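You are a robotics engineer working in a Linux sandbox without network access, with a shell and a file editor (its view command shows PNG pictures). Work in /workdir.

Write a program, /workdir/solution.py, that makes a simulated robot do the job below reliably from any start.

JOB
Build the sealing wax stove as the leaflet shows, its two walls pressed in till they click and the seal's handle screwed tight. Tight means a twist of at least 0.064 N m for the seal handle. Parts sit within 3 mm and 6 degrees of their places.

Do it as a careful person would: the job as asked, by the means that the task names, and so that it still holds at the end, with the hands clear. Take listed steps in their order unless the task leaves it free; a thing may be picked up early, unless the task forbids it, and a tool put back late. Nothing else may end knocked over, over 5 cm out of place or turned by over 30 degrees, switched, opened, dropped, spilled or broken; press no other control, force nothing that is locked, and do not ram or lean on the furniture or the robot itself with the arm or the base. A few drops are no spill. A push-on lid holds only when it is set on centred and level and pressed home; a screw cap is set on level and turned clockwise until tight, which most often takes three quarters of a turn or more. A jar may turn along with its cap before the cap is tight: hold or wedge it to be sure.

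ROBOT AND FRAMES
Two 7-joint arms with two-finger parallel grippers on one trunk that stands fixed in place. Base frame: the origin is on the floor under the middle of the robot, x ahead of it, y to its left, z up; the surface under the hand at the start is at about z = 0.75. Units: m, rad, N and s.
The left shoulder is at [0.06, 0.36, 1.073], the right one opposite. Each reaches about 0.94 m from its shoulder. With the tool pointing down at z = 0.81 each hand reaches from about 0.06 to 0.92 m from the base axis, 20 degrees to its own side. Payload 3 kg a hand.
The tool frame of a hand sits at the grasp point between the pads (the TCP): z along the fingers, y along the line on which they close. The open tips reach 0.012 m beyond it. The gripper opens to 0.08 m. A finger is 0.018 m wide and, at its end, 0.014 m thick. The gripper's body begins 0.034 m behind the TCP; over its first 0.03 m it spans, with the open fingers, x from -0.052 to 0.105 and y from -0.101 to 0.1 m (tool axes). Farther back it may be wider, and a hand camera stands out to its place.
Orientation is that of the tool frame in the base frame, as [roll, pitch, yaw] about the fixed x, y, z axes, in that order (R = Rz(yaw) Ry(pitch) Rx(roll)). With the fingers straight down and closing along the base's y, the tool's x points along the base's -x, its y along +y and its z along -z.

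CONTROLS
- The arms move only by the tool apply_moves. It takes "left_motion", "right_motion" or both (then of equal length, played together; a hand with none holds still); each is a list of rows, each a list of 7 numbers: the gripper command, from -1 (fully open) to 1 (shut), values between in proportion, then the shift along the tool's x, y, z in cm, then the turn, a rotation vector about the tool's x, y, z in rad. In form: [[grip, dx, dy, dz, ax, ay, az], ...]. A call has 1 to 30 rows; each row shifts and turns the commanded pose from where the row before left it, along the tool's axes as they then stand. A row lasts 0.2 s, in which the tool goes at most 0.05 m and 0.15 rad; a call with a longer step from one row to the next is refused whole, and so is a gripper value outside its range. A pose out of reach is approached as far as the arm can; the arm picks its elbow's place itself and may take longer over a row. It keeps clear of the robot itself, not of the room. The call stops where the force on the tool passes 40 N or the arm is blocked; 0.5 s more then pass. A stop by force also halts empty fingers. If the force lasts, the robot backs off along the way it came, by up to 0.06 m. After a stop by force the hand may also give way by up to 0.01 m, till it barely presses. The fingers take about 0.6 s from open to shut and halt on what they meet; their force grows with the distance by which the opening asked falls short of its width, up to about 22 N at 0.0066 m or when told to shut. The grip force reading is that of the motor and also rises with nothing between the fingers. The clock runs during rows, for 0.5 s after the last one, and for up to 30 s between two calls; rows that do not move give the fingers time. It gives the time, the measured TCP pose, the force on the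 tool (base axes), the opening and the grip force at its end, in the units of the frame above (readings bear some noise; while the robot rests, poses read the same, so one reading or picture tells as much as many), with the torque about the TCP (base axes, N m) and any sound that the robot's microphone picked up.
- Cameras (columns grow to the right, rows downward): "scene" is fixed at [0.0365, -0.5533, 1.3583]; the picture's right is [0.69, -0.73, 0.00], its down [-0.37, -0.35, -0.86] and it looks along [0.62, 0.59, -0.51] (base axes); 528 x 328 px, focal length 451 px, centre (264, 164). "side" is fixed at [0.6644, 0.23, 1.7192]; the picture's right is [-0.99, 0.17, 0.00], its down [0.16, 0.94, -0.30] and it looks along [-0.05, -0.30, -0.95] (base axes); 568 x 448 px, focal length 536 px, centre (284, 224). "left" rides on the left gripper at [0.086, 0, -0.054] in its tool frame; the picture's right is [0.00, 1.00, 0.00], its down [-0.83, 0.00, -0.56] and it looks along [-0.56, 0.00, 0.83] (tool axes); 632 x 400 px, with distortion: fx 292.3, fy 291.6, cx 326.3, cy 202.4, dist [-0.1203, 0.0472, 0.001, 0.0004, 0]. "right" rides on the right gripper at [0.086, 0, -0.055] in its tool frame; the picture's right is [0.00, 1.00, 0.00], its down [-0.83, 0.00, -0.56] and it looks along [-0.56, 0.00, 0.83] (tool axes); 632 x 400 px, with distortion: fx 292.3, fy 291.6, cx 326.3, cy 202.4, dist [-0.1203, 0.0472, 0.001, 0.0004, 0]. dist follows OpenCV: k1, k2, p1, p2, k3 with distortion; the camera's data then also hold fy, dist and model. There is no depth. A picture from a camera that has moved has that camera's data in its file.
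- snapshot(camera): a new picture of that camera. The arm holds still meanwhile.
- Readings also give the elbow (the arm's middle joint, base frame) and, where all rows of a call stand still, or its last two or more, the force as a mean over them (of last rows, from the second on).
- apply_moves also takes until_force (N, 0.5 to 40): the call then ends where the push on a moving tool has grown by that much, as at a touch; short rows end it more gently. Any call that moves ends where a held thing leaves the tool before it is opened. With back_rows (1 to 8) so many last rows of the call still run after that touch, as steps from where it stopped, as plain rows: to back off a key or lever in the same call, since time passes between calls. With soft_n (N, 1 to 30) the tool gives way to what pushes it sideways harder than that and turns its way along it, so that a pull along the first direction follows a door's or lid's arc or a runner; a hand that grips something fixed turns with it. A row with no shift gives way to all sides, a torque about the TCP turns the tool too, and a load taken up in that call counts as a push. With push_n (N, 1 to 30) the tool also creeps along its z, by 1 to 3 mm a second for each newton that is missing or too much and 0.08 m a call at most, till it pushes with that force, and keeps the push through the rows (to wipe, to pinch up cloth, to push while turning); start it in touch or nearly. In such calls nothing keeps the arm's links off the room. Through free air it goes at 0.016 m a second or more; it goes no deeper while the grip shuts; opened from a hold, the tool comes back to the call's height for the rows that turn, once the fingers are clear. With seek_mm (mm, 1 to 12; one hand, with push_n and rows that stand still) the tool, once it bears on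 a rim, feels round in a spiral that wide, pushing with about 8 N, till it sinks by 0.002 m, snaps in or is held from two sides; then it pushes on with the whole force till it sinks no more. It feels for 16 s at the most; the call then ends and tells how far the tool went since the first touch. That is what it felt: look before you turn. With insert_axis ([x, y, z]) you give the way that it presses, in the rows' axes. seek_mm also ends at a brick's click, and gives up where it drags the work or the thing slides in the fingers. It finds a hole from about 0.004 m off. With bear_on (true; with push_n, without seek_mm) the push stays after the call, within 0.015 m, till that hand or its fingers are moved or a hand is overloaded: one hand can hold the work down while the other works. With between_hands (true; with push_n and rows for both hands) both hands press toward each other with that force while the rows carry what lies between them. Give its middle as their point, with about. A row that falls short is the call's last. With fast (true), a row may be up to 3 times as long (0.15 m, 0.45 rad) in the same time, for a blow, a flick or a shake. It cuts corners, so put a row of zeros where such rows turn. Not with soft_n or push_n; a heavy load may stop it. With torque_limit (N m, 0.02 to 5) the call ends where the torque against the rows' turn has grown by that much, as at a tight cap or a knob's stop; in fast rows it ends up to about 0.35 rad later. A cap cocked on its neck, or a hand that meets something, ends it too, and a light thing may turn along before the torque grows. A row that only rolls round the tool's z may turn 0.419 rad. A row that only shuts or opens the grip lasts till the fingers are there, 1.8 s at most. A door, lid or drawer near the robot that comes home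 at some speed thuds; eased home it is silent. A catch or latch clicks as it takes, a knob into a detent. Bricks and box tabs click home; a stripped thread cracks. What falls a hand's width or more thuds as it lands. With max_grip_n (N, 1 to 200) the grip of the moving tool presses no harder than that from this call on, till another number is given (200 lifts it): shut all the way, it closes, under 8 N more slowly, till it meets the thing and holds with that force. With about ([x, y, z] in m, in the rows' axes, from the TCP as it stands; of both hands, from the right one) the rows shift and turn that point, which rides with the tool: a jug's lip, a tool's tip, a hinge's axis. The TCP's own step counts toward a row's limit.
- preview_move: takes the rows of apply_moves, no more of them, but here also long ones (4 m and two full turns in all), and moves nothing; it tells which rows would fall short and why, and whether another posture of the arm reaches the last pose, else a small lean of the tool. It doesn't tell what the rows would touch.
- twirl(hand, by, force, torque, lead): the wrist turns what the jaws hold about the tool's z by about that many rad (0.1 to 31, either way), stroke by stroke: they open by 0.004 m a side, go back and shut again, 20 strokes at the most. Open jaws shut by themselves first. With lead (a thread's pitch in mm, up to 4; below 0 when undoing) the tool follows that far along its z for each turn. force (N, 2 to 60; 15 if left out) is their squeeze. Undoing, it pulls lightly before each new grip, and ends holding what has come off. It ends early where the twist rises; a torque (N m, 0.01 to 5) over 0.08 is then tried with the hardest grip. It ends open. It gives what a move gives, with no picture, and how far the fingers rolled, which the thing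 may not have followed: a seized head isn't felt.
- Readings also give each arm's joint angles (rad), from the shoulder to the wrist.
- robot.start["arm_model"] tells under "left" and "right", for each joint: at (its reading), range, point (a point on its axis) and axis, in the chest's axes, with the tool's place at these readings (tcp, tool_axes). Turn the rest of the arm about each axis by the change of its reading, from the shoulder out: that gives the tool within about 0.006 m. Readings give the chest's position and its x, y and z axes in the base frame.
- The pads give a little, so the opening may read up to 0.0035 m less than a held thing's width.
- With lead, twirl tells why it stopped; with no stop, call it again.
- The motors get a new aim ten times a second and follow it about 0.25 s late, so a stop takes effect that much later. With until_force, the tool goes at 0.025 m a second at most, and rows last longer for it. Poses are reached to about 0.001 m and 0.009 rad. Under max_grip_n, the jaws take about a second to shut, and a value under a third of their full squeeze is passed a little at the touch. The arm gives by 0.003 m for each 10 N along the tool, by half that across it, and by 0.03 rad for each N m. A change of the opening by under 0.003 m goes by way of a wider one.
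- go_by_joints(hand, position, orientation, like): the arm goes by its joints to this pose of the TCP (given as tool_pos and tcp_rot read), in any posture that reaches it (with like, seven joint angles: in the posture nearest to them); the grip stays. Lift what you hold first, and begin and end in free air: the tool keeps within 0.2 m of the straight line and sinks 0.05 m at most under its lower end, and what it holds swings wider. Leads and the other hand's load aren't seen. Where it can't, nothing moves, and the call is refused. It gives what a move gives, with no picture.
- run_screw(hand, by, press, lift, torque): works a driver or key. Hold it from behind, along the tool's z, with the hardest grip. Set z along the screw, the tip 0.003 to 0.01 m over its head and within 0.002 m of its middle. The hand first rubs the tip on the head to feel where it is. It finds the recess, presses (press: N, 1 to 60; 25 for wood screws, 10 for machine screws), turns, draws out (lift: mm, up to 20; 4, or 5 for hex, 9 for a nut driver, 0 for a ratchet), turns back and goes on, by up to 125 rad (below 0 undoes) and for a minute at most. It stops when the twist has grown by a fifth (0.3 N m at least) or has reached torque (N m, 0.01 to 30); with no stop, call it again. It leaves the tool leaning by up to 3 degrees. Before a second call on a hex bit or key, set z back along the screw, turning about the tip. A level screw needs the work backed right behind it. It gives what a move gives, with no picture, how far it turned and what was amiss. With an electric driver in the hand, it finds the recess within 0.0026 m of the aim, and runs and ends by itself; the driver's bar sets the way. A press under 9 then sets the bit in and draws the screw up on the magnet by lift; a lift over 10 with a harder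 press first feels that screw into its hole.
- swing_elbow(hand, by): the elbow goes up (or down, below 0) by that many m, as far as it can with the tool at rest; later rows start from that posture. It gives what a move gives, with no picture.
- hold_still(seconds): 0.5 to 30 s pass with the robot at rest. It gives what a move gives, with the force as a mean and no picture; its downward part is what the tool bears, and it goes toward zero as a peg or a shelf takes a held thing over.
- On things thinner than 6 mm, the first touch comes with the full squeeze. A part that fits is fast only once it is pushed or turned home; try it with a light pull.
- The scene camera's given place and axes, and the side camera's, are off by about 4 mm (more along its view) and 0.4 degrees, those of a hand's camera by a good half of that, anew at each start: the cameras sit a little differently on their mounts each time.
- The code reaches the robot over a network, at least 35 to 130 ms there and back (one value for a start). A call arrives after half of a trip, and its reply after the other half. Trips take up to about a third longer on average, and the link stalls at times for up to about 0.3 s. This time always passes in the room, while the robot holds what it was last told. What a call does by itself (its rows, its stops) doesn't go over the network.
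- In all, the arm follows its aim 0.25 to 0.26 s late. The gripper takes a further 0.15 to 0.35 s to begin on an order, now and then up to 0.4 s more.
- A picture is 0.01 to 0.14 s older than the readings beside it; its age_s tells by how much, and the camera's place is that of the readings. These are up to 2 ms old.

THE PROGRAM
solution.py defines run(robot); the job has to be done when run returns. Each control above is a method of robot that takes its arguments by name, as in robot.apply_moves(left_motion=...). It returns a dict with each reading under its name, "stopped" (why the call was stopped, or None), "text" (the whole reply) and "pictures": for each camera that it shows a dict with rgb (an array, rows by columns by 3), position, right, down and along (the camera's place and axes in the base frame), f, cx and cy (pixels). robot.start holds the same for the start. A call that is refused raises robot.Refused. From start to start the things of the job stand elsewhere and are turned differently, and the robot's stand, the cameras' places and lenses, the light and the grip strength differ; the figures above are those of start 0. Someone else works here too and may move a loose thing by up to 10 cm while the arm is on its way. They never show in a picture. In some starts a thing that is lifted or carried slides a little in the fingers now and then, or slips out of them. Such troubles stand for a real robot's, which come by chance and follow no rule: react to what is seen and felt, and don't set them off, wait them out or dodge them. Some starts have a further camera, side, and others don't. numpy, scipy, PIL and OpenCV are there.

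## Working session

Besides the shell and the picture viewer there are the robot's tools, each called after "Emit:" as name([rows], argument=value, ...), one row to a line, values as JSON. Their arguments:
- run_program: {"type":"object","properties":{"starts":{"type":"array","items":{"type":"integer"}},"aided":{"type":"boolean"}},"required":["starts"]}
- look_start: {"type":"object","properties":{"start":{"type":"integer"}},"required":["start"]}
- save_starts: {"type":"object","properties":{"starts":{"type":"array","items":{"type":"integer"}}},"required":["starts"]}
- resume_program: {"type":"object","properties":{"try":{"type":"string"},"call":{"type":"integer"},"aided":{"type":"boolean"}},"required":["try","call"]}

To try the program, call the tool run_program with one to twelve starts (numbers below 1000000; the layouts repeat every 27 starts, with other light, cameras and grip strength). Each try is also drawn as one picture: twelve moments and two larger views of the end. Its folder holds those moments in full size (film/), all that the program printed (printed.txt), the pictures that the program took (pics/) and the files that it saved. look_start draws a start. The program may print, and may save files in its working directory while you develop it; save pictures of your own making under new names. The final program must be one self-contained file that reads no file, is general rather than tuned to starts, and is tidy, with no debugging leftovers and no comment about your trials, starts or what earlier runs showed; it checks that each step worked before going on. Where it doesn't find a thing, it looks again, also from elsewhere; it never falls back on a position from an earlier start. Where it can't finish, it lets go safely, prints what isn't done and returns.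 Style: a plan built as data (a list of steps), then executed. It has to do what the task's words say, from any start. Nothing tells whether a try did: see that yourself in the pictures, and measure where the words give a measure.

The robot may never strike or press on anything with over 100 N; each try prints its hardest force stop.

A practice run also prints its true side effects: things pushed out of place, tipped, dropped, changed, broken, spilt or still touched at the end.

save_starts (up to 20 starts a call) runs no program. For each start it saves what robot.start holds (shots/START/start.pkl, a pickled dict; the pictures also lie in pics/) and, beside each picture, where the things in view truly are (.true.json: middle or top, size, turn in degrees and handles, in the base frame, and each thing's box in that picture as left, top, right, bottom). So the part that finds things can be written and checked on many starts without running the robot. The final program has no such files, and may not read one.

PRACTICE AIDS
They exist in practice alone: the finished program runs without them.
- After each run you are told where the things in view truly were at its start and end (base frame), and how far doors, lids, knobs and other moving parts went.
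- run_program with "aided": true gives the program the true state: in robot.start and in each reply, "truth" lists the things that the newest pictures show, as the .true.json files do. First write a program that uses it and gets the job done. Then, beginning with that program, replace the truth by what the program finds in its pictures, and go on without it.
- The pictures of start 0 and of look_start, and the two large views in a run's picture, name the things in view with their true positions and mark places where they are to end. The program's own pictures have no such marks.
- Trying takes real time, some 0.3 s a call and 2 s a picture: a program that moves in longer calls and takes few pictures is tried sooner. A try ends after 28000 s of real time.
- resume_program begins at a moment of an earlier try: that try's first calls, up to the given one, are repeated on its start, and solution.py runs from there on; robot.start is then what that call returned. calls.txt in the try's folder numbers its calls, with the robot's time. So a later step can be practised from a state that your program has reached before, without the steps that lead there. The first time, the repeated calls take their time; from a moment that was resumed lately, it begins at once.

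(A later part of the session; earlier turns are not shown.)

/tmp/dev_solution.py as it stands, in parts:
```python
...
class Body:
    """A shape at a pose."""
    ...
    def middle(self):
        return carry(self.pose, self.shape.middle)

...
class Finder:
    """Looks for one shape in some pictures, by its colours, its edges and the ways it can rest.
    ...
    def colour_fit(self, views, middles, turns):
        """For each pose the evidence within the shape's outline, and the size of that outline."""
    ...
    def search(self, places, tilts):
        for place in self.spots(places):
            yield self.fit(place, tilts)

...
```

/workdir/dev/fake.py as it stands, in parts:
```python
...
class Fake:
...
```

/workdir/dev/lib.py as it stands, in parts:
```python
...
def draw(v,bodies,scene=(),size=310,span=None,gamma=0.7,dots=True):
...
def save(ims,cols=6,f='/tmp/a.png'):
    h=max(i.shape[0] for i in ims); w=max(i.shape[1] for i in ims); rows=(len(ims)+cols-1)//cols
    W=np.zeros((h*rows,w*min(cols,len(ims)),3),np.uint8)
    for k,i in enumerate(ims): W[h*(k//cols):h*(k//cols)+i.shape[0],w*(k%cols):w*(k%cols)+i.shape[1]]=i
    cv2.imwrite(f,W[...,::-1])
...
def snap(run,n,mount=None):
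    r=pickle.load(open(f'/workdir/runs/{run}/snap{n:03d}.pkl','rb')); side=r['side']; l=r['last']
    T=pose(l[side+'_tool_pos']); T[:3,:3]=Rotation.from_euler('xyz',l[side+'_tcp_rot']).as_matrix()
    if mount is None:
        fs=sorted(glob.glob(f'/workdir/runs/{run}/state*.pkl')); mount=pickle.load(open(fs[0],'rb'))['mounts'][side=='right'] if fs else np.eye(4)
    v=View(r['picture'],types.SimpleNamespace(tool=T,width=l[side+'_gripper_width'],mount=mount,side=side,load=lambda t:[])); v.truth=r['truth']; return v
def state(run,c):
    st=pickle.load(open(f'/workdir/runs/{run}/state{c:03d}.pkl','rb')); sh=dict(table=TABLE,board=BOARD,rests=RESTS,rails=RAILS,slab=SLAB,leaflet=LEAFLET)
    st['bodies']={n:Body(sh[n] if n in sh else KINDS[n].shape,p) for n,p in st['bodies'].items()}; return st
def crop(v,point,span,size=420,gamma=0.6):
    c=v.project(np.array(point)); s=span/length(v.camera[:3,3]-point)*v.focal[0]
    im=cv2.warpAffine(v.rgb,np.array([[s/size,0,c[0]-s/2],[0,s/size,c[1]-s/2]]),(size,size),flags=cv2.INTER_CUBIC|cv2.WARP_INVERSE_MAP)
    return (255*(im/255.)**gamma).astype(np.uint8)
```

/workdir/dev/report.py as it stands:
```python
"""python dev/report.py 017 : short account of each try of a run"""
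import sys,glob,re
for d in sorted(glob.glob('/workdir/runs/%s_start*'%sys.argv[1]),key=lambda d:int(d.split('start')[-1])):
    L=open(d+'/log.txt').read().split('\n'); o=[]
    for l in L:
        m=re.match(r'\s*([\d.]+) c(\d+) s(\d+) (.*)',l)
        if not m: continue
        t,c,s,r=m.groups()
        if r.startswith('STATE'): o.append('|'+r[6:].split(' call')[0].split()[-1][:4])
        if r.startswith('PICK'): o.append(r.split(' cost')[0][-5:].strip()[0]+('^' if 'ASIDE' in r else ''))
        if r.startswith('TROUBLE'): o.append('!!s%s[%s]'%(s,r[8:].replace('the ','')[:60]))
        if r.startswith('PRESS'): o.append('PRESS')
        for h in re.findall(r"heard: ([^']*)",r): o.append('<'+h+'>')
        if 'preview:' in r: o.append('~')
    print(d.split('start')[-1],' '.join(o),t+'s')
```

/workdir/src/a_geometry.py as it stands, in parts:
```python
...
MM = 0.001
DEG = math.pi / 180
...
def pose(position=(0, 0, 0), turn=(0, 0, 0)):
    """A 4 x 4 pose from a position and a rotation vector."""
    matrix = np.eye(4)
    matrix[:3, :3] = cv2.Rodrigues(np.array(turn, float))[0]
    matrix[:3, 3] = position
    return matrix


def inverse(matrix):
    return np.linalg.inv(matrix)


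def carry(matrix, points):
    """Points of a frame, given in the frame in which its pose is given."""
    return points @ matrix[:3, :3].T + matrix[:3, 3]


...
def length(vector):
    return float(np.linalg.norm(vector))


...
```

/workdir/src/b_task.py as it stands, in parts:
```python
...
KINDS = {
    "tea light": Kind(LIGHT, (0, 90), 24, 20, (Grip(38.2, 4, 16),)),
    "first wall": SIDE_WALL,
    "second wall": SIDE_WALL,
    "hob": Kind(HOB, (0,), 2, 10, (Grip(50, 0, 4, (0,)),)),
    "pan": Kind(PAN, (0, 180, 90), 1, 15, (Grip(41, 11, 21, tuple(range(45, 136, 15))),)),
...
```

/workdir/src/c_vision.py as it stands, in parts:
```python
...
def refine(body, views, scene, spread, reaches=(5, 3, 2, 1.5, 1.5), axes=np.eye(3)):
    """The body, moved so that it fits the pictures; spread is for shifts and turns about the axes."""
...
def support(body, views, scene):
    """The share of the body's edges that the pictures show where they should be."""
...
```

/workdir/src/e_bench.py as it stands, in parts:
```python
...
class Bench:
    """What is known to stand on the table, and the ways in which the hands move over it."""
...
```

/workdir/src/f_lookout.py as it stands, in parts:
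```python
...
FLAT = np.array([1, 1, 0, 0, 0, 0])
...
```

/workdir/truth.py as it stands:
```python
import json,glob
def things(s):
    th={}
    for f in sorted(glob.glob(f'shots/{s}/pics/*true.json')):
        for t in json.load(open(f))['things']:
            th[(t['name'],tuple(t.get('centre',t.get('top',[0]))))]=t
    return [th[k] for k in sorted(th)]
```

Emit:
run_program(starts=[1,3,8,10,11,12,14,25], aided=true)

```text
start 1: the program ran to its end; ended at 430 s after 286 calls; force stops 0; side effects: none; picture: runs/019_start1/film.png
truly, at the start (base frame, m): stone slab middle [0.457, 0.128, 0.769], turned 94.0 degrees; tea light middle [0.377, -0.051, 0.763], turned -170.0 degrees; hob plate middle [0.434, 0.294, 0.769], turned -88.0 degrees; melting pan middle [0.579, 0.059, 0.769], turned -120.0 degrees; wax bead pot middle [0.498, -0.167, 0.773], turned 170.0 degrees; six-sided seal head middle [0.447, -0.228, 0.761], turned 139.0 degrees; side wall middle [0.543, 0.327, 0.788], turned -88.0 degrees; side wall middle [0.545, 0.267, 0.788], turned -88.0 degrees; seal handle middle [0.525, -0.117, 0.79], turned 93.0 degrees; blue project board middle [0.496, 0.091, 0.759], turned -88.0 degrees; wax stove leaflet middle [0.735, 0.06, 0.883], turned -90.0 degrees; index card middle [0.69, 0.34, 0.751], turned -87.0 degrees
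truly, at the end (base frame, m): stone slab middle [0.456, 0.129, 0.769], turned 94.0 degrees; tea light middle [0.459, 0.087, 0.781], turned -166.0 degrees; hob plate middle [0.46, 0.087, 0.824], turned -86.0 degrees; melting pan middle [0.472, 0.089, 0.825], turned 95.0 degrees; wax bead pot middle [0.498, -0.167, 0.773], turned 170.0 degrees; six-sided seal head middle [0.447, -0.228, 0.761], turned 139.0 degrees; side wall middle [0.456, 0.124, 0.799], turned -85.0 degrees; side wall middle [0.462, 0.05, 0.798], turned -86.0 degrees; seal handle middle [0.525, -0.117, 0.79], turned 93.0 degrees
truly, parts that move: print key slides from 0 (shut) to 2 (open) mm: -0 at the start, -0 to -0 on the way, -0 at the end
Trying again, as the pan did not come up with the hand.
Trying again, as the left hand was stopped in row 7 (left hand): the held thing left the tool; the commanded pose is now the measured one.
Stopped, as a wall does not stay clicked in. Not done: pot, seal head, seal handle.

start 3: the program ran to its end; ended at 652 s after 314 calls; force stops 0; side effects: none; picture: runs/019_start3/film.png
truly, at the start (base frame, m): stone slab middle [0.67, 0.107, 0.769], turned -41.0 degrees; tea light middle [0.525, 0.081, 0.767], turned -121.0 degrees; hob plate middle [0.463, 0.159, 0.769], turned -45.0 degrees; melting pan middle [0.745, -0.22, 0.764], turned 37.0 degrees; wax bead pot middle [0.605, -0.08, 0.769], turned 114.0 degrees; six-sided seal head middle [0.847, -0.062, 0.77], turned 94.0 degrees; side wall middle [0.52, 0.258, 0.788], turned -45.0 degrees; side wall middle [0.562, 0.216, 0.788], turned -45.0 degrees; seal handle middle [0.825, -0.262, 0.781], turned 176.0 degrees; index card middle [0.601, 0.375, 0.751],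 turned -42.0 degrees; index card middle [0.686, 0.46, 0.751], turned -45.0 degrees; wax stove leaflet middle [0.862, 0.159, 0.883], turned -45.0 degrees; blue project board middle [0.647, 0.053, 0.759], turned -45.0 degrees; print key middle [0.837, 0.556, 0.814], slid to -0.0 (shut 0.0, open 0.002); printer power switch middle [0.81, 0.604, 0.813], slid to 0.0 (shut 0.0, open 0.012)
truly, at the end (base frame, m): stone slab middle [0.669, 0.107, 0.769], turned -41.0 degrees; tea light middle [0.637, 0.135, 0.781], turned -64.0 degrees; hob plate middle [0.638, 0.134, 0.824], turned -41.0 degrees; melting pan middle [0.629, 0.125, 0.825], turned -41.0 degrees; wax bead pot middle [0.732, 0.084, 0.787], turned 81.0 degrees; six-sided seal head middle [0.701, 0.048, 0.784], turned 139.0 degrees; side wall middle [0.61, 0.159, 0.799], turned -41.0 degrees; side wall middle [0.666, 0.11, 0.799], turned -41.0 degrees; seal handle middle [0.701, 0.048, 0.818], turned 169.0 degrees; index card middle [0.601, 0.375, 0.751], turned -42.0 degrees
truly, parts that move: print key slides from 0 (shut) to 2 (open) mm: -0 at the start, -0 to -0 on the way, -0 at the end; printer power switch slides from 0 (shut) to 12 (open) mm: 0 at the start, 0 to 0 on the way, 0 at the end; wax warmer switch slides from 0 (shut) to 12 (open) mm: 0 at the start, 0 to 0 on the way, 0 at the end
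The stove is built.

start 8: the program ran to its end; ended at 704 s after 429 calls; force stops 0; side effects: none; picture: runs/019_start8/film.png
truly, at the start (base frame, m): stone slab middle [0.534, -0.104, 0.769], turned 9.0 degrees; tea light middle [0.643, -0.201, 0.767], turned 171.0 degrees; hob plate middle [0.494, 0.147, 0.769], turned -89.0 degrees; melting pan middle [0.525, -0.25, 0.769], turned -10.0 degrees; wax bead pot middle [0.409, -0.271, 0.766], turned 93.0 degrees; six-sided seal head middle [0.41, -0.219, 0.76], turned 150.0 degrees; side wall middle [0.603, 0.178, 0.788], turned -89.0 degrees; side wall middle [0.604, 0.118, 0.788], turned -89.0 degrees; seal handle middle [0.543, -0.315, 0.79], turned -89.0 degrees; index card middle [0.74, 0.19, 0.751], turned -87.0 degrees; blue project board middle [0.551, -0.057, 0.759], turned -89.0 degrees; wax stove leaflet middle [0.785, -0.09, 0.883], turned -90.0 degrees; index card middle [0.86, 0.19, 0.751], turned -90.0 degrees
truly, at the end (base frame, m): stone slab middle [0.534, -0.103, 0.769], turned 9.0 degrees; tea light middle [0.492, -0.11, 0.781], turned 170.0 degrees; hob plate middle [0.493, -0.11, 0.824], turned -172.0 degrees; melting pan middle [0.495, -0.123, 0.825], turned 9.0 degrees; wax bead pot middle [0.591, -0.07, 0.787], turned -62.0 degrees; six-sided seal head middle [0.495, 0.019, 0.771], turned -180.0 degrees; side wall middle [0.456, -0.116, 0.799], turned -171.0 degrees; side wall middle [0.529, -0.104, 0.799], turned -171.0 degrees; seal handle middle [0.543, -0.315, 0.79], turned -89.0 degrees
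Stopped, as the seal head could not be fitted. Not done: seal head, seal handle.

start 10: the program ran to its end; ended at 686 s after 337 calls; force stops 0; side effects: none; picture: runs/019_start10/film.png
truly, at the start (base frame, m): stone slab middle [0.504, -0.097, 0.769], turned -95.0 degrees; tea light middle [0.433, -0.287, 0.764], turned 20.0 degrees; hob plate middle [0.491, 0.095, 0.769], turned -89.0 degrees; melting pan middle [0.511, -0.262, 0.769], turned 109.0 degrees; wax bead pot middle [0.516, -0.419, 0.766], turned -4.0 degrees; six-sided seal head middle [0.613, 0.026, 0.77], turned 169.0 degrees; side wall middle [0.6, 0.127, 0.788], turned -89.0 degrees; side wall middle [0.602, 0.067, 0.788], turned -89.0 degrees; seal handle middle [0.596, -0.333, 0.79], turned 132.0 degrees; index card middle [0.74, 0.14, 0.751], turned -87.0 degrees; blue project board middle [0.551, -0.109, 0.759], turned -89.0 degrees; wax stove leaflet middle [0.794, -0.148, 0.883], turned -90.0 degrees; index card middle [0.86, 0.14, 0.751], turned -90.0 degrees
truly, at the end (base frame, m): stone slab middle [0.504, -0.097, 0.769], turned -95.0 degrees; tea light middle [0.507, -0.055, 0.781], turned 23.0 degrees; hob plate middle [0.507, -0.055, 0.824], turned -95.0 degrees; melting pan middle [0.495, -0.054, 0.825], turned -94.0 degrees; wax bead pot middle [0.522, -0.16, 0.787], turned -143.0 degrees; six-sided seal head middle [0.475, -0.156, 0.784], turned 146.0 degrees; side wall middle [0.51, -0.018, 0.799], turned -95.0 degrees; side wall middle [0.504, -0.092, 0.799], turned -95.0 degrees; seal handle middle [0.475, -0.156, 0.818], turned 130.0 degrees
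truly, parts that move: wax warmer switch slides from 0 (shut) to 12 (open) mm: 0 at the start, 0 to 0 on the way, 0 at the end
The stove is built.

start 11: the program ran to its end; ended at 697 s after 362 calls; force stops 0; side effects: none; picture: runs/019_start11/film.png
truly, at the start (base frame, m): stone slab middle [0.701, 0.096, 0.769], turned 90.0 degrees; tea light middle [0.547, -0.1, 0.767], turned -141.0 degrees; hob plate middle [0.597, 0.251, 0.769], turned -91.0 degrees; melting pan middle [0.607, -0.184, 0.769], turned -117.0 degrees; wax bead pot middle [0.747, -0.249, 0.769], turned 180.0 degrees; six-sided seal head middle [0.523, -0.18, 0.765], turned -39.0 degrees; side wall middle [0.707, 0.28, 0.788], turned -91.0 degrees; side wall middle [0.707, 0.22, 0.788], turned -91.0 degrees; seal handle middle [0.725, -0.189, 0.79], turned 130.0 degrees; index card middle [0.84, 0.29, 0.751], turned -87.0 degrees; wax stove leaflet middle [0.878, -0.013, 0.883], turned -91.0 degrees; blue project board middle [0.65, 0.046, 0.759], turned -91.0 degrees
truly, at the end (base frame, m): stone slab middle [0.701, 0.096, 0.769], turned 90.0 degrees; tea light middle [0.7, 0.054, 0.781], turned -132.0 degrees; hob plate middle [0.701, 0.055, 0.824], turned 89.0 degrees; melting pan middle [0.714, 0.055, 0.825], turned 91.0 degrees; wax bead pot middle [0.678, 0.159, 0.787], turned -97.0 degrees; six-sided seal head middle [0.725, 0.158, 0.784], turned 28.0 degrees; side wall middle [0.701, 0.017, 0.799], turned -90.0 degrees; side wall middle [0.701, 0.091, 0.799], turned -90.0 degrees; seal handle middle [0.725, 0.158, 0.818], turned 123.0 degrees
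truly, parts that move: wax warmer switch slides from 0 (shut) to 12 (open) mm: 0 at the start, 0 to 0 on the way, 0 at the end; print key slides from 0 (shut) to 2 (open) mm: -0 at the start, -0 to -0 on the way, -0 at the end
Trying again, as the second wall is no longer where it was.
The stove is built.

start 12: the program crashed; ended at 259 s after 169 calls; force stops 0; side effects: none; picture: runs/019_start12/film.png
truly, at the start (base frame, m): stone slab middle [0.58, -0.044, 0.769], turned 8.0 degrees; tea light middle [0.545, 0.061, 0.767], turned 1.0 degrees; hob plate middle [0.54, 0.285, 0.769], turned -90.0 degrees; melting pan middle [0.57, -0.307, 0.76], turned -20.0 degrees; wax bead pot middle [0.466, -0.187, 0.764], turned 6.0 degrees; six-sided seal head middle [0.543, -0.215, 0.761], turned -158.0 degrees; side wall middle [0.65, 0.315, 0.788], turned -90.0 degrees; side wall middle [0.65, 0.255, 0.788], turned -90.0 degrees; seal handle middle [0.598, -0.177, 0.79], turned -85.0 degrees; index card middle [0.79, 0.34, 0.751], turned -87.0 degrees; blue project board middle [0.595, 0.08, 0.759], turned -90.0 degrees; wax stove leaflet middle [0.831, 0.054, 0.883], turned -92.0 degrees; index card middle [0.91, 0.34, 0.751], turned -90.0 degrees
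truly, at the end (base frame, m): stone slab middle [0.58, -0.044, 0.769], turned 9.0 degrees; tea light middle [0.538, -0.051, 0.781], turned 49.0 degrees; hob plate middle [0.54, 0.285, 0.769], turned -90.0 degrees; melting pan middle [0.57, -0.307, 0.76], turned -20.0 degrees; wax bead pot middle [0.466, -0.187, 0.764], turned 6.0 degrees; six-sided seal head middle [0.543, -0.215, 0.761], turned -158.0 degrees; side wall middle [0.624, 0.28, 0.771], turned 0.0 degrees; side wall middle [0.575, -0.045, 0.799], turned -171.0 degrees; seal handle middle [0.598, -0.177, 0.79], turned -85.0 degrees; blue project board middle [0.595, 0.08, 0.759], turned -90.0 degrees; index card middle [0.79, 0.34, 0.751], turned -87.0 degrees; wax stove leaflet middle [0.831, 0.054, 0.883], turned -92.0 degrees; index card middle [0.91, 0.34, 0.751], turned -90.0 degrees
truly, parts that move: print key slides from 0 (shut) to 2 (open) mm: -0 at the start, -0 to -0 on the way, -0 at the end
Trying again, as the second wall is no longer where it was.
Trying again, as the left hand was stopped in row 8 (left hand): the held thing left the tool; the commanded pose is now the measured one.
Traceback (most recent call last):
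  File "solution.py", line 1825, in run
    builder.build()
    ~~~~~~~~~~~~~^^
  File "solution.py", line 1817, in build
    self.attempt(step)
    ~~~~~~~~~~~~^^^^^^
  File "solution.py", line 1781, in attempt
    hold = self.prepare(step)
  File "solution.py", line 1592, in prepare
    hold = self.plan_hold(step, self.bench.arms)
  File "solution.py", line 1582, in plan_hold
    return self.planner.to_seat(step, seat, arms) or self.planner.to_spare_spot(step.part, seat, arms)
                                                     ~~~~~~~~~~~~~~~~~~~~~~~~~~^^^^^^^^^^^^^^^^^^^^^^^
  File "solution.py", line 1466, in to_spare_spot
    heights = -spread_out(parts[:, :3, :3], kind.shape.points[::3], parts[:, :3, 3])[..., 2].min(1)
               ~~~~~~~~~~^^^^^^^^^^^^^^^^^^^^^^^^^^^^^^^^^^^^^^^^^^^^^^^^^^^^^^^^^^^
  File "solution.py", line 387, in spread_out
    result = (np.float32(turns).reshape(-1, 3) @ np.float32(vectors).T).reshape(len(turns), 3, -1)
ValueError: cannot reshape array of size 0 into shape (0,3,newaxis)

start 14: the program ran to its end; ended at 651 s after 331 calls; force stops 0; side effects: none; picture: runs/019_start14/film.png
truly, at the start (base frame, m): stone slab middle [0.676, 0.102, 0.769], turned -88.0 degrees; tea light middle [0.625, -0.082, 0.767], turned -126.0 degrees; hob plate middle [0.583, 0.303, 0.769], turned -88.0 degrees; melting pan middle [0.532, -0.062, 0.765], turned -2.0 degrees; wax bead pot middle [0.75, -0.032, 0.773], turned 120.0 degrees; six-sided seal head middle [0.573, 0.222, 0.77], turned 43.0 degrees; side wall middle [0.691, 0.337, 0.788], turned -88.0 degrees; side wall middle [0.694, 0.277, 0.788], turned -88.0 degrees; seal handle middle [0.66, -0.163, 0.79], turned 106.0 degrees; blue project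 board middle [0.646, 0.1, 0.759], turned -88.0 degrees; wax stove leaflet middle [0.885, 0.06, 0.883], turned -90.0 degrees; index card middle [0.84, 0.34, 0.751], turned -87.0 degrees
truly, at the end (base frame, m): stone slab middle [0.676, 0.102, 0.769], turned -87.0 degrees; tea light middle [0.674, 0.143, 0.781], turned -109.0 degrees; hob plate middle [0.674, 0.144, 0.824], turned -87.0 degrees; melting pan middle [0.661, 0.144, 0.825], turned -87.0 degrees; wax bead pot middle [0.702, 0.041, 0.787], turned -153.0 degrees; six-sided seal head middle [0.654, 0.039, 0.784], turned -29.0 degrees; side wall middle [0.675, 0.107, 0.799], turned -87.0 degrees; side wall middle [0.672, 0.181, 0.799], turned -87.0 degrees; seal handle middle [0.654, 0.039, 0.818], turned 110.0 degrees
truly, parts that move: print key slides from 0 (shut) to 2 (open) mm: -0 at the start, -0 to -0 on the way, -0 at the end
The stove is built.

start 25: the program ran to its end; ended at 730 s after 356 calls; force stops 0; side effects: none; picture: runs/019_start25/film.png
truly, at the start (base frame, m): stone slab middle [0.584, -0.066, 0.769], turned -91.0 degrees; tea light middle [0.489, -0.125, 0.767], turned -175.0 degrees; hob plate middle [0.501, 0.139, 0.769], turned -91.0 degrees; melting pan middle [0.614, -0.421, 0.76], turned -127.0 degrees; wax bead pot middle [0.556, -0.202, 0.773], turned 62.0 degrees; six-sided seal head middle [0.481, 0.038, 0.77], turned 116.0 degrees; side wall middle [0.612, 0.168, 0.788], turned -91.0 degrees; side wall middle [0.611, 0.108, 0.788], turned -91.0 degrees; seal handle middle [0.427, -0.318, 0.781], turned -164.0 degrees; blue project board middle [0.554, -0.066, 0.759], turned -91.0 degrees; index card middle [0.74, 0.19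, 0.751], turned -87.0 degrees; wax stove leaflet middle [0.785, -0.09, 0.883], turned -90.0 degrees; index card middle [0.86, 0.19, 0.751], turned -90.0 degrees
truly, at the end (base frame, m): stone slab middle [0.584, -0.067, 0.769], turned -91.0 degrees; tea light middle [0.584, -0.025, 0.781], turned -179.0 degrees; hob plate middle [0.584, -0.024, 0.824], turned -91.0 degrees; melting pan middle [0.571, -0.024, 0.825], turned -90.0 degrees; wax bead pot middle [0.607, -0.129, 0.787], turned -54.0 degrees; six-sided seal head middle [0.559, -0.128, 0.784], turned -151.0 degrees; side wall middle [0.585, 0.012, 0.799], turned -91.0 degrees; side wall middle [0.584, -0.062, 0.799], turned -91.0 degrees; seal handle middle [0.559, -0.128, 0.818], turned -158.0 degrees
truly, parts that move: print key slides from 0 (shut) to 2 (open) mm: -0 at the start, -0 to -0 on the way, -0 at the end
Trying again, as the seal head did not come up with the hand.
The stove is built.
```

```bash
cd /workdir; python dev/report.py 019; awk 'NR%30==2 || NR%30==0' /tmp/mem.log | head -14; pkill -f "seq 1 200"; echo; awk '/STATE pan/{c++} c>=1' runs/019_start1/log.txt | grep -v "TRUTH\|slab 0" | cut -c1-200 | head -90
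```

```text
1 |ligh l |wall l <snap> |wall l <snap> |hob r |pan l !!s46[pan did not come up with hand] |pan l !!s51[left hand was stopped in row 7 (left hand): held thing left ] |pan l <pop, pop> PRESS <snap> <pop> PRESS <snap> PRESS <snap> <pop> <pop> PRESS <snap> <pop> PRESS <snap> <pop> PRESS <snap> 423.2s
3 |ligh l |wall l <snap> |wall l <snap> |hob l |pan r |pot l |head r |hand r 645.1s
8 |ligh r |wall l <snap> |wall l <snap> |hob r |pan r |pot l^ |pot l |head r^ |head l^ |head l^ |head l^ |head l^ |head l^ |head l^ |head l^ 695.6s
10 |ligh l |wall l <snap> |wall l <snap> |hob r |pan r |pot r^ |pot r |head r |hand r 679.8s
11 |ligh l |wall l <snap> |wall l !!s32[second wall is no longer where it was] |wall l <snap> |hob l |pan l |pot r |head l |hand r^ |hand l 690.1s
12 |ligh r |wall l <snap> |wall l !!s32[second wall is no longer where it was] |wall l !!s37[left hand was stopped in row 8 (left hand): held thing left ] |wall 259.3s
14 |ligh l |wall l <snap> |wall l <snap> |hob l |pan l |pot r |head l |hand r 643.6s
25 |ligh l |wall l PRESS <snap> |wall l <snap> |hob r |pan r |pot r |head r !!s64[seal head did not come up with hand] |head r |hand l 723.5s
Mem:            3984         363        3471          13         372        3620
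247356 15.3 python3.13;244428 13.6 python3.13;239824 14.4 python3.13;
Mem:            3984        1706        1887          13         618        2277
247896 9.9 python3.13;220212 9.7 python3.13;36172  1.3 python3.13;
Mem:            3984         382        3201          13         630        3602

 256.5 c171 s43 STATE pan call 171 cpu 68
 268.4 c178 s45   candidate pan 0.64 (590.0 53.1 759.1) T0.0 y-120.3
 268.4 c178 s45 PICK pan left cost 4.5 (587.9 52.5 785.7) T170.0 y-165.3 w41 (461.4 88.7 841.8) T170.0 y49.3 
 273.2 c182 s46   still there pan 0.6 [-0.2  0.2  0. ]
 275.4 c183 s46    > apply l {'until_force': 4}   z786.0 F [-0.3, 0.4, -0.6] M [-0.01, 0.0, 0.03] w56.9
 277.3 c184 s46    > apply l {'max_grip_n': 15}   z786.2 F [-0.2, 0.8, -0.1] M [-0.03, 0.0, 0.01] w39.8
 279.7 c185 s46    > apply l {}  row 7: the held thing left the tool z806.2 F [-0.5, -0.9, 0.0] M [-0.01, 0.03, 0.02] w3.8
 279.7 c185 s46 TROUBLE the pan did not come up with the hand
 287.2 c193 s48 VERIFY tea light share 0.63 [-0.8  0.5  0.1] [ 1.7 -0.1  0.8]
 287.2 c193 s48 VERIFY first wall share 0.52 [-0.3 -0.1 -0.5] [-0.9 -0.1 -1. ]
 287.2 c193 s48 VERIFY second wall share 0.64 [-0.4  0.3 -0. ] [-0.5  1.2  0.2]
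 287.2 c193 s48 VERIFY hob share 0.65 [-0.3 -0.4 -0.3] [ 0.6 -0.   0.6]
 287.2 c193 s48 STATE pan call 193 cpu 73
 293.2 c199 s50   candidate pan 0.11 (589.0 52.6 748.9) T0.0 y27.6
 293.2 c199 s50   candidate pan 0.65 (589.5 53.1 759.5) T0.0 y-120.2
 293.2 c199 s50 PICK pan left cost 4.5 (587.4 52.5 786.0) T170.0 y-165.2 w41 (460.5 88.6 841.8) T170.0 y49.7 
 300.0 c203 s51   still there pan 0.64 [-0.3 -0.1  0. ]
 302.2 c204 s51    > apply l {'until_force': 4}   z786.6 F [0.3, 0.5, -0.3] M [0.01, 0.05, 0.0] w56.6
 304.7 c205 s51    > apply l {'max_grip_n': 15}   z786.6 F [0.7, -0.4, 0.2] M [0.0, -0.02, 0.02] w39.4
 308.7 c208 s51    > apply l {}  row 7: the held thing left the tool z873.7 F [-0.6, 0.1, -0.5] M [0.01, -0.02, 0.02] w20.9
 308.7 c208 s51 TROUBLE the left hand was stopped in row 7 (left hand): the held thing left the tool; the commanded pose is now the measured one
 315.7 c216 s53 VERIFY tea light share 0.70 [-0.6  0.5 -0.1] [ 1.5 -0.2  0.7]
 315.7 c216 s53 VERIFY first wall share 0.50 [-0.2  0.  -0.4] [-0.8 -0.4 -0.9]
 315.7 c216 s53 VERIFY second wall share 0.59 [-0.2  0.3 -0.2] [-0.6  1.3  0.7]
 315.7 c216 s53 VERIFY hob share 0.66 [-0.2 -0.4 -0.4] [ 0.4 -0.1  0.6]
 315.7 c216 s53 STATE pan call 216 cpu 79
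 321.5 c222 s55   candidate pan 0.03 (579.7 56.1 750.5) T11.2 y43.1
 321.5 c222 s55   candidate pan 0.63 (587.3 56.4 759.7) T0.0 y-114.1
 321.5 c222 s55 PICK pan left cost 3.4 (587.3 56.4 784.7) T180.0 y-159.1 w41 (459.3 86.9 840.3) T180.0 y49.7 
 328.2 c226 s56   still there pan 0.6 [-0.1  0.3  0. ]
 330.6 c227 s56    > apply l {'until_force': 4}   z785.5 F [0.3, -0.3, 0.3] M [-0.01, -0.01, 0.0] w56.8
 332.0 c228 s56    > apply l {'max_grip_n': 15}   z785.6 F [0.0, 0.1, -0.3] M [0.01, -0.05, 0.02] w39.9
 339.5 c232 s57   load [0.43 0.16 0.12] moved [-1.  -0.7  0.1] [ 0.  -0.9  0.8]
 342.0 c233 s57    > apply l {'until_force': 5}   z861.8 F [-0.2, 0.0, -0.7] M [0.02, 0.04, 0.03] w39.9
 342.0 c234 s58   load [0.42 0.13 0.36] moved [-0.3  0.3  0.4] [ 0.1 -0.1  0.1]
 344.2 c235 s58    > apply l {'until_force': 5}   z855.0 F [-0.3, -0.4, -0.6] M [-0.03, 0.0, -0.03] w39.9
 348.4 c239 s58   over rim (458.4 85.8 827.9) T0.5 y94.6 target (458.6 86.8 815.3) T0.0 y94.5
 351.4 c240 s58    > apply l {'until_force': 2.5} ['heard: pop, pop']  z843.8 F [-0.3, -0.4, -0.3] M [0.0, -0.02, 0.0] w39.9
 351.4 c240 s58   height 2.2
 360.9 c248 s60 VERIFY pan share 0.60 [ 0.   1.7 -0. ] [-1.2  0.2  0.6]
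 360.9 c248 s60 PRESS second wall right (461.9 50.1 840.3) T180.0 y-85.4
 373.6 c253 s60    > apply r {'until_force': 2.5}  row 6: touch z840.0 F [-0.4, 0.4, -0.1] M [-0.02, -0.01, 0.03] w0.1
 374.8 c254 s60    > apply r {'push_n': 10, 'insert_axis': [-0.0, -0.0, 1.0]} ['heard: snap']  z840.1 F [-3.5, -4.0, 11.3] M [-0.04, 0.08, -0.01] w0.1
 376.8 c255 s60    > apply r {} ['heard: pop']  z854.6 F [0.4, 0.8, 0.6] M [-0.02, 0.01, -0.03] w0.1
 376.8 c255 s60 PRESS first wall right (455.9 123.9 840.3) T180.0 y-85.4
 383.2 c259 s60    > apply r {'until_force': 2.5} ['heard: snap'] row 9: touch z839.9 F [-0.9, 0.9, -0.1] M [0.02, 0.0, -0.03] w0.1
 384.4 c260 s60    > apply r {'push_n': 10, 'insert_axis': [-0.0, 0.0, 1.0]}   z839.9 F [-3.0, -2.9, 9.7] M [-0.02, 0.01, -0.03] w0.1
 386.4 c261 s60 PRESS second wall right (461.9 50.1 840.3) T180.0 y-85.4
 392.9 c265 s60    > apply r {'until_force': 2.5} ['heard: snap'] row 9: touch z839.9 F [0.4, 0.1, 0.1] M [-0.02, -0.01, 0.0] w0.1
 394.0 c266 s60    > apply r {'push_n': 10, 'insert_axis': [-0.0, 0.0, 1.0]} ['heard: pop']  z839.9 F [-2.4, -2.2, 11.2] M [-0.05, 0.05, 0.01] w0.1
 396.0 c267 s60    > apply r {} ['heard: pop']  z854.7 F [0.3, -0.1, 0.8] M [0.02, -0.01, -0.02] w0.1
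 396.0 c267 s60 PRESS first wall right (455.9 123.9 840.3) T180.0 y-85.4
 402.6 c271 s60    > apply r {'until_force': 2.5} ['heard: snap'] row 11: touch z839.9 F [-0.2, -0.8, 1.2] M [-0.01, 0.02, -0.04] w0.1
 403.8 c272 s60    > apply r {'push_n': 10, 'insert_axis': [0.0, -0.0, 1.0]}   z839.7 F [-2.5, -2.0, 12.3] M [-0.06, 0.07, -0.04] w0.1
 405.8 c273 s60    > apply r {} ['heard: pop']  z853.1 F [0.7, -0.1, 0.2] M [0.01, -0.02, -0.01] w0.1
 405.8 c273 s60 PRESS second wall right (461.9 50.1 840.3) T180.0 y-85.4
 412.3 c277 s60    > apply r {'until_force': 2.5}  row 9: touch z839.7 F [0.2, -0.1, 0.5] M [0.02, 0.02, 0.02] w0.1
 413.5 c278 s60    > apply r {'push_n': 10, 'insert_axis': [0.0, -0.0, 1.0]} ['heard: snap']  z839.7 F [-3.2, -4.0, 12.2] M [-0.07, 0.04, -0.01] w0.1
 415.4 c279 s60    > apply r {} ['heard: pop']  z855.7 F [-0.1, -0.1, -1.4] M [0.0, 0.0, -0.01] w0.1
 415.4 c279 s60 PRESS first wall right (455.9 123.9 840.3) T180.0 y-85.4
 422.0 c283 s60    > apply r {'until_force': 2.5} ['heard: snap'] row 11: touch z839.9 F [0.3, -0.5, 0.7] M [0.01, -0.01, 0.01] w0.1
 423.2 c284 s60    > apply r {'push_n': 10, 'insert_axis': [0.0, -0.0, 1.0]}   z839.9 F [-2.7, -4.0, 11.0] M [-0.06, 0.06, -0.04] w0.1
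```

```bash
cd /workdir; awk '/STATE second wall/{c++} c>=1' runs/019_start12/log.txt | grep -v "slab 0\|VERIFY\|TRUTH tea\|TRUTH first" | cut -c1-190; echo; awk '/STATE seal head/{c++} c>=1' runs/019_start8/log.txt | grep  "PICK\|TRUTH\|load" | cut -c1-190 | head -24; echo; awk '/STATE first wall/{c++} /STATE second wall/{c=0} c>=1' runs/019_start25/log.txt | tail -14| cut -c1-200;  awk '/STATE seal head/{c++} c==1' runs/019_start25/log.txt | head -9| cut -c1-200
```

```text
 178.1 c108 s29 STATE second wall call 108 cpu 52
 184.4 c114 s31   candidate second wall 0.57 (650.8 314.6 759.5) T0.0 y90.2
 184.4 c114 s31     TRUTH second wall err [ 0.8 -0.4  0.3] tilt 0/0 yaw 90/-90.0
 184.4 c114 s31 PICK second wall left cost 0.3 (650.8 314.6 804.5) T180.0 y-179.8 w10 (501.9 -56.1 815.3) T180.0 y98.6 
 187.9 c118 s32   still there second wall 0.14 [ 1.  -0.5  0. ]
 187.9 c118 s32 TROUBLE the second wall is no longer where it was
 199.7 c126 s34 STATE second wall call 126 cpu 54
 208.8 c133 s36   candidate second wall 0.57 (650.9 314.2 758.6) T0.0 y90.3
 208.8 c133 s36     TRUTH second wall err [ 0.9 -0.8 -0.6] tilt 0/0 yaw 90/-90.0
 208.8 c133 s36 PICK second wall left cost 0.3 (650.9 314.2 803.6) T180.0 y-179.7 w10 (501.5 -56.6 815.3) T180.0 y98.6 
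 212.2 c137 s37   still there second wall 0.32 [ 0.1 -0.3  0. ]
 215.2 c138 s37    > apply l {'until_force': 4}   z803.1 F [1.6, -0.8, 0.8] M [-0.03, -0.02, -0.01] w26.8
 217.0 c139 s37    > apply l {'max_grip_n': 15}   z803.2 F [-0.2, 0.4, 0.1] M [0.0, 0.0, 0.0] w10.0
 221.2 c142 s37    > apply l {}  row 8: the held thing left the tool z892.9 F [-0.4, -1.0, 0.4] M [0.16, -0.02, -0.02] w0.0
 221.2 c142 s37 TROUBLE the left hand was stopped in row 8 (left hand): the held thing left the tool; the commanded pose is now the measured one
 232.3 c150 s39 STATE second wall call 150 cpu 56
 241.8 c157 s41   candidate second wall 0.0 (605.2 201.5 750.1) T0.0 y65.9
 241.8 c157 s41   candidate second wall 0.0 (650.2 253.3 759.8) T0.0 y-91.2
 241.8 c157 s41   candidate second wall 0.0 (650.3 315.1 759.2) T0.0 y-82.5
 241.8 c157 s41   candidate second wall 0.48 (637.3 304.7 774.2) T95.2 y-4.1
 250.9 c163 s43   candidate second wall 0.0 (604.8 201.5 750.0) T0.0 y63.7
 250.9 c163 s43   candidate second wall 0.0 (649.5 254.8 761.3) T0.0 y-87.5
 250.9 c163 s43   candidate second wall -0.0 (652.5 314.0 757.4) T0.0 y-84.5
 250.9 c163 s43   candidate second wall 0.53 (637.9 304.8 773.1) T94.2 y-9.2
 259.3 c169 s45   candidate second wall 0.57 (637.9 304.8 773.3) T95.1 y-5.3
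 259.3 c169 s45     TRUTH second wall err [ 1.  -0.7 -0.2] tilt 95/96 yaw -5/0.0

 427.0 c273 s67     TRUTH seal head err [ 0.4  0.  -0. ] tilt 134/135 yaw -34/150.0
 427.0 c273 s67 PICK seal head right cost 23.6 (413.0 -218.7 766.1) T166.0 y-174.2 w29 (494.7 22.6 775.7) T160.0 y-89.0 ASIDE
 445.6 c283 s69   load [0.51 0.46 0.43] moved [-0.7 -0.2 -1.3] [-0.7 -1.8 -1.6]
 445.6 c283 s69     TRUTH seal head err [0.4 0.8 0.7] tilt 102/102 yaw 23/-156.0
 467.9 c294 s71     TRUTH seal head err [-0.7 -0.   0.5] tilt 91/90 yaw 4/-179.0
 467.9 c294 s71 PICK seal head left cost 21.3 (494.1 23.0 774.5) T168.9 y92.2 w29 (494.7 22.6 774.9) T170.0 y91.0 ASIDE
 483.3 c304 s73   load [0.52 0.3  0.44] moved [-0.5 -0.8 -0.3] [-0.   0.4 -0.5]
 483.3 c304 s73     TRUTH seal head err [-0.6 -0.1  0.2] tilt 90/89 yaw 3/179.0
 501.6 c314 s75     TRUTH seal head err [-0.7  0.   0.7] tilt 91/90 yaw 2/-180.0
 501.6 c314 s75 PICK seal head left cost 21.3 (495.2 22.1 774.7) T169.1 y91.1 w29 (494.7 22.6 774.9) T170.0 y91.0 ASIDE
 517.4 c324 s77   load [0.46 0.3  0.31] moved [-0.6 -0.7 -0.4] [-0.2  0.2 -1.1]
 517.4 c324 s77     TRUTH seal head err [-0.6 -0.5  0.4] tilt 90/89 yaw 2/179.0
 536.1 c334 s79     TRUTH seal head err [-0.5  0.   0.6] tilt 91/90 yaw 2/-180.0
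 536.1 c334 s79 PICK seal head left cost 21.3 (495.4 24.1 774.6) T169.2 y91.1 w29 (494.7 22.6 774.9) T170.0 y91.0 ASIDE
 551.8 c344 s81   load [0.5  0.37 0.33] moved [-0.2 -0.9 -0.5] [ 0.1  0.5 -0.4]
 551.8 c344 s81     TRUTH seal head err [-1.3 -0.5  0.6] tilt 90/89 yaw 2/179.0
 570.0 c354 s83     TRUTH seal head err [-0.1 -0.2  0.6] tilt 91/90 yaw 3/-180.0
 570.0 c354 s83 PICK seal head left cost 21.3 (495.9 21.8 774.6) T169.0 y90.9 w29 (494.7 22.6 774.9) T170.0 y91.0 ASIDE
 585.6 c364 s85   load [0.41 0.31 0.26] moved [-0.3 -0.7 -0.4] [-0.3 -0.4 -0.3]
 585.6 c364 s85     TRUTH seal head err [-0.8 -0.3 -0.1] tilt 89/88 yaw -0/178.0
 604.3 c374 s87     TRUTH seal head err [-0.   0.3  0.3] tilt 91/90 yaw 3/-180.0
 604.3 c374 s87 PICK seal head left cost 21.3 (494.9 22.4 774.3) T169.0 y91.0 w29 (494.7 22.6 774.9) T170.0 y91.0 ASIDE
 619.9 c384 s89   load [0.52 0.33 0.31] moved [-0.5 -0.7  0.1] [-0.2  0.1 -0.5]
 619.9 c384 s89     TRUTH seal head err [-0.9 -1.  -0.2] tilt 90/89 yaw 1/179.0

 165.5 c101 s29   load [0.61 0.6  0.55] moved [-0.2 -0.2  0.2] [ 0.  -0.1 -0.1]
 165.5 c101 s29     TRUTH first wall err [ 0.6  0.9 -0.1] tilt 0/0 yaw -91/-90.0
 165.5 c101 s29   slab 0.52 (584.2 -66.1 778.3) T0.0 y-91.0
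 167.8 c102 s29    > apply l {'until_force': 5}   z826.3 F [0.2, -0.1, 0.7] M [-0.02, -0.03, 0.0] w9.7
 170.0 c104 s29   over rim (584.2 -60.9 780.1) T0.2 y-91.1 target (584.2 -61.1 770.3) T0.0 y-91.0
 172.6 c105 s29    > apply l {'until_force': 2.5}  row 10: touch z818.4 F [0.2, 0.6, -0.4] M [0.01, 0.01, -0.01] w9.7
 172.6 c105 s29   height 3.2
 174.5 c106 s29    > apply l {'push_n': 12, 'insert_axis': [0.01, -0.01, 1.0], 'seek_mm': 3}  row 3: it sank and bears again, or is held from two sides z814.7 F [0.5, 0.1, 0.6] M [0.03, 0.05, -0.02] w
 182.1 c114 s31   slab 0.66 (583.7 -66.0 778.3) T0.0 y-91.0
 182.1 c114 s31 VERIFY first wall share 0.62 [-0.4 -0.4 -0.4] [-0.3 -0.5  0.8]
 182.1 c114 s31     TRUTH first wall err [-0.2  1.   1. ] tilt 0/0 yaw -91/-90.0
 182.1 c114 s31 PRESS first wall right (583.8 -61.0 840.3) T180.0 y179.0
 195.9 c119 s31    > apply r {'until_force': 2.5} ['heard: snap'] row 7: touch z840.1 F [0.2, 0.8, 0.0] M [-0.02, 0.0, 0.0] w0.0
 197.2 c120 s31    > apply r {'push_n': 10, 'insert_axis': [-0.01, -0.0, 1.0]}   z839.8 F [-0.6, -0.5, 8.6] M [-0.02, 0.01, 0.02] w0.0
 391.0 c248 s61 STATE seal head call 248 cpu 83
 399.5 c254 s63   candidate seal head 0.56 (481.7 38.2 759.3) T0.0 y-4.4
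 399.5 c254 s63     TRUTH seal head err [0.7 0.2 1.5] tilt 0/0 yaw -4/116.0
 399.5 c254 s63 PICK seal head right cost 3.5 (479.5 38.4 788.4) T170.0 y175.6 w7 (559.2 -129.6 801.3) T170.0 y-90.9 
 405.4 c258 s64   still there seal head 0.67 [ 0.2 -0.1  0. ]
 407.8 c259 s64    > apply r {'until_force': 4}   z788.0 F [0.5, -0.3, 0.3] M [-0.01, -0.02, 0.0] w22.9
 410.2 c260 s64    > apply r {'max_grip_n': 15}   z788.1 F [-0.2, -0.8, -0.2] M [-0.03, -0.02, 0.01] w6.8
 412.7 c261 s64    > apply r {}  row 7: the held thing left the tool z808.4 F [-0.7, 0.2, 0.1] M [-0.01, -0.03, -0.01] w0.1
 412.7 c261 s64 TROUBLE the seal head did not come up with the hand
```

```bash
cd /workdir/dev; grep "still there" ../runs/019*/log.txt ../runs/017*/log.txt | awk '{k=$6" "$7; if($7~/^[0-9-]/){k=$6; v=$7} else v=$8; a[k]=a[k]" "v} END{for(k in a) print k":"a[k]}'; cat > t22.py <<'E'
from lib import *
run='019_start12'
st=state(run,108); ims=[]
w=st['bodies']['second wall']
for n in (32,37): ims.append(draw(snap(run,n),[w],size=400))
for n in (44,45): ims.append(crop(snap(run,n),(0.63,0.285,0.77),0.16,400))
run='019_start11'
l=[x for x in open(f'/workdir/runs/{run}/log.txt') if 'STATE second wall' in x][0]; st=state(run,int(l.split()[-3])); w=st['bodies']['second wall']
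for n in (31,32): ims.append(draw(snap(run,n),[w],size=400,span=0.16))
run='019_start12'
for n in (38,39): ims.append(crop(snap(run,n),(0.63,0.285,0.77),0.16,400))
save(ims,4)
E
python t22.py
```

```text
there second: wall wall wall wall wall wall wall wall wall wall wall wall wall wall wall wall
there first: wall wall wall wall wall wall wall wall wall wall wall wall wall wall
there seal: head handle head handle handle head handle head head handle head handle head head head head head head head head head handle head handle handle head handle handle head handle handle head handle head
there pot: 0.28 0.81 0.65 0.52 0.75 0.73 0.43 0.56 0.77 0.22 0.27 0.76 0.74 0.79 0.76 0.73 0.77
there tea: light light light light light light light light light light light light light light
there pan: 0.6 0.64 0.6 0.63 0.64 0.62 0.55 0.54 0.61 0.63 0.64 0.56 0.59 0.62 0.0 0.61
there hob: 0.46 0.4 0.46 0.43 0.4 0.47 0.36 0.5 0.46 0.55 0.57 0.52 0.46
```

View /tmp/a.png

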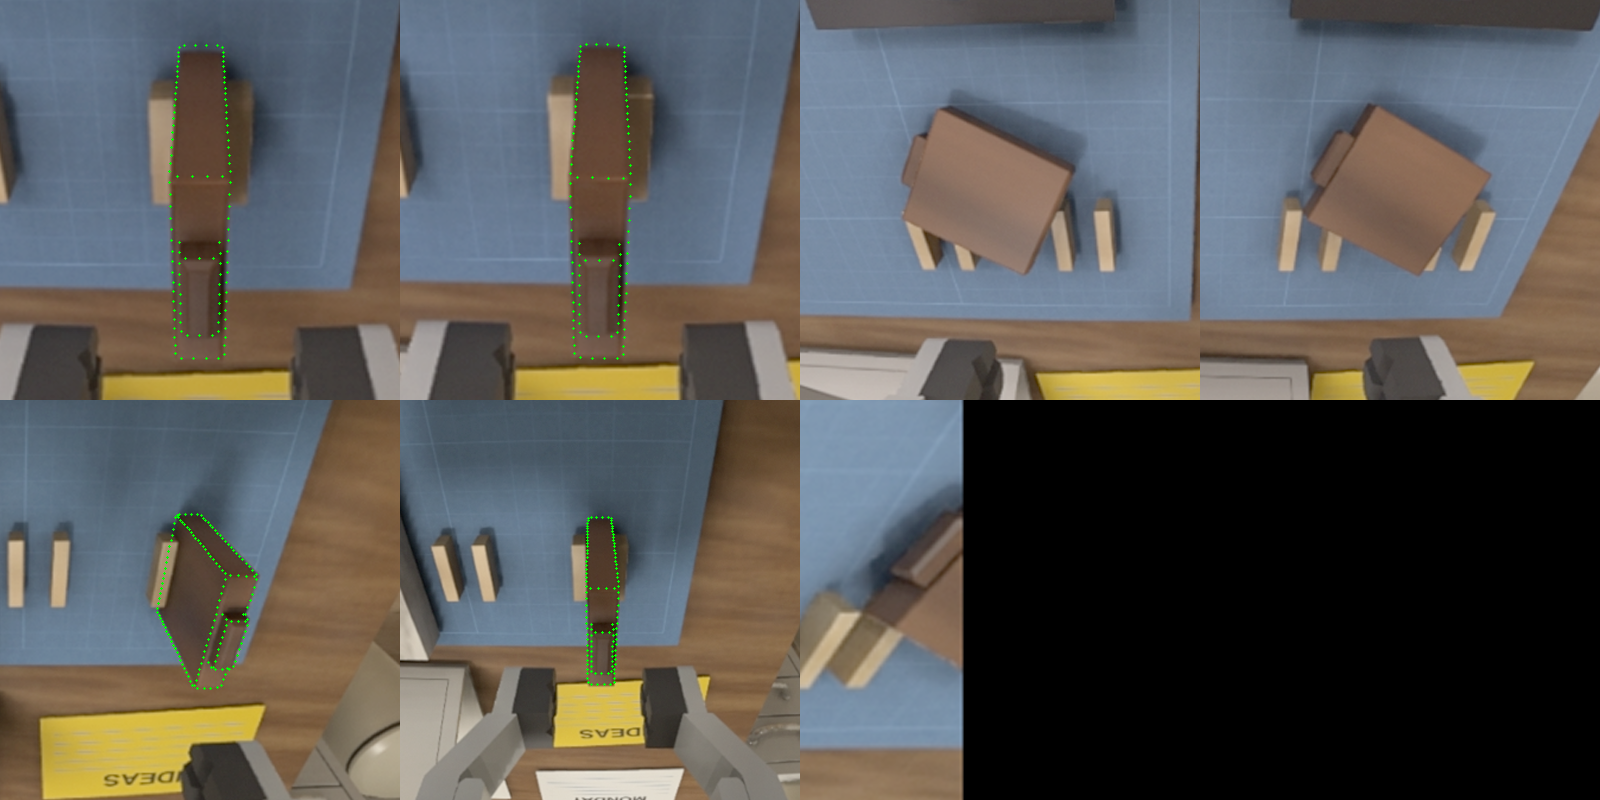

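```bash
cd /workdir/dev; python -c "import mujoco" 2>&1 | tail -1; cat > t23.py <<'E'
from lib import *
from fake import Fake
import re, devtools; devtools.G.quiet=True
B=Bench(Fake(0)); a=B.arms[0]; print((carry(inverse(a.first_tool),a.points)*1000).round(0))
out={}
for run in sorted(glob.glob('/workdir/runs/01[79]*')):
    run=run.split('/')[-1]; c=None; cand=None
    for l in open(f'/workdir/runs/{run}/log.txt'):
        if 'STATE' in l: c=int(l.split()[-3])
        m=re.search(r'candidate (.*) (\S+) \((\S+) (\S+) (\S+)\) T(\S+) y(\S+)',l)
        if m: cand=m
        m=re.search(r' s(\d+) +still there (.*) (\S+) \[',l)
        if m and cand and float(cand[6])<1:
            name=m[2].split(' [')[0].rsplit(' ',1)[0] if '[' in m[2] else m[2]; name=[k for k in KINDS if m[2].startswith(k)][0]
            st=state(run,c); v=snap(run,int(m[1])); scene=[b for n,b in st['bodies'].items() if n!=name]; res=[]
            for off in ((0,0,0),(0.006,0,0),(0,0.012,0),(-0.03,0.03,0)):
                body=Body(KINDS[name].shape,pose(np.array([float(cand[k]) for k in(3,4,5)])/1000+off,Z*float(cand[7])*DEG))
                seen=refine(body,[v],scene,2*MM*FLAT,(4,3,2)); F=Finder(body.shape,[v],scene); e,s=F.colour_fit([v],seen.middle[None],seen.pose[None,:3,:3])
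                res.append((support(seen,[v],scene),e[0]/(s[0]+.02),length(seen.middle-body.middle)*1000))
            out.setdefault(name.split()[-1],[]).append(res)
for k,r in out.items():
    r=np.array(r); print(k,'true support',np.sort(r[:,0,0])[:5],'colour',np.sort(r[:,0,1])[:5])
    for j in (1,2,3): print('      off',j,'max support',(r[:,j,0]*(r[:,j,2]<2.5)).max().round(2),'colour',r[:,j,1].max().round(2))
E
python t23.py
```

```text
[[ 424.  189.  -42.]
 [ 424.  189.  -42.]
 [ 485.  208. -352.]
 [ 411.  175. -368.]
 [  81.   34. -207.]
 [  81.   34. -207.]
 [   0.    0. -100.]]
light true support [0.39 0.46 0.48 0.49 0.53] colour [0.85 0.9  0.91 0.91 0.92]
      off 1 max support 0.23 colour 0.95
      off 2 max support 0.11 colour 0.27
      off 3 max support 0.1 colour -0.86
wall true support [0.48 0.49 0.5  0.5  0.51] colour [-0.04  0.04  0.1   0.19  0.22]
      off 1 max support 0.52 colour 0.57
      off 2 max support 0.29 colour -0.0
      off 3 max support 0.13 colour -0.6
hob true support [0.   0.   0.45 0.46 0.47] colour [0.   0.   0.35 0.37 0.39]
      off 1 max support 0.28 colour 0.36
      off 2 max support 0.2 colour 0.42
      off 3 max support 0.1 colour 0.04
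pan true support [0.02 0.49 0.55 0.56 0.57] colour [-0.78  0.53  0.59  0.59  0.61]
      off 1 max support 0.2 colour 0.63
      off 2 max support 0.1 colour 0.26
      off 3 max support 0.07 colour -0.39
pot true support [0.62 0.65 0.68 0.71 0.71] colour [0.4  0.75 0.75 0.8  0.81]
      off 1 max support 0.27 colour 0.72
      off 2 max support 0.16 colour 0.48
      off 3 max support 0.07 colour -0.12
handle true support [0.59 0.6  0.62 0.64 0.67] colour [0.47 0.55 0.72 0.73 0.76]
      off 1 max support 0.02 colour 0.79
      off 2 max support 0.07 colour 0.41
      off 3 max support 0.06 colour -0.71
head true support [0.42 0.47 0.57 0.6  0.61] colour [0.62 0.65 0.66 0.66 0.7 ]
      off 1 max support 0.2 colour 0.54
      off 2 max support 0.23 colour 0.26
      off 3 max support 0.13 colour -0.0
```

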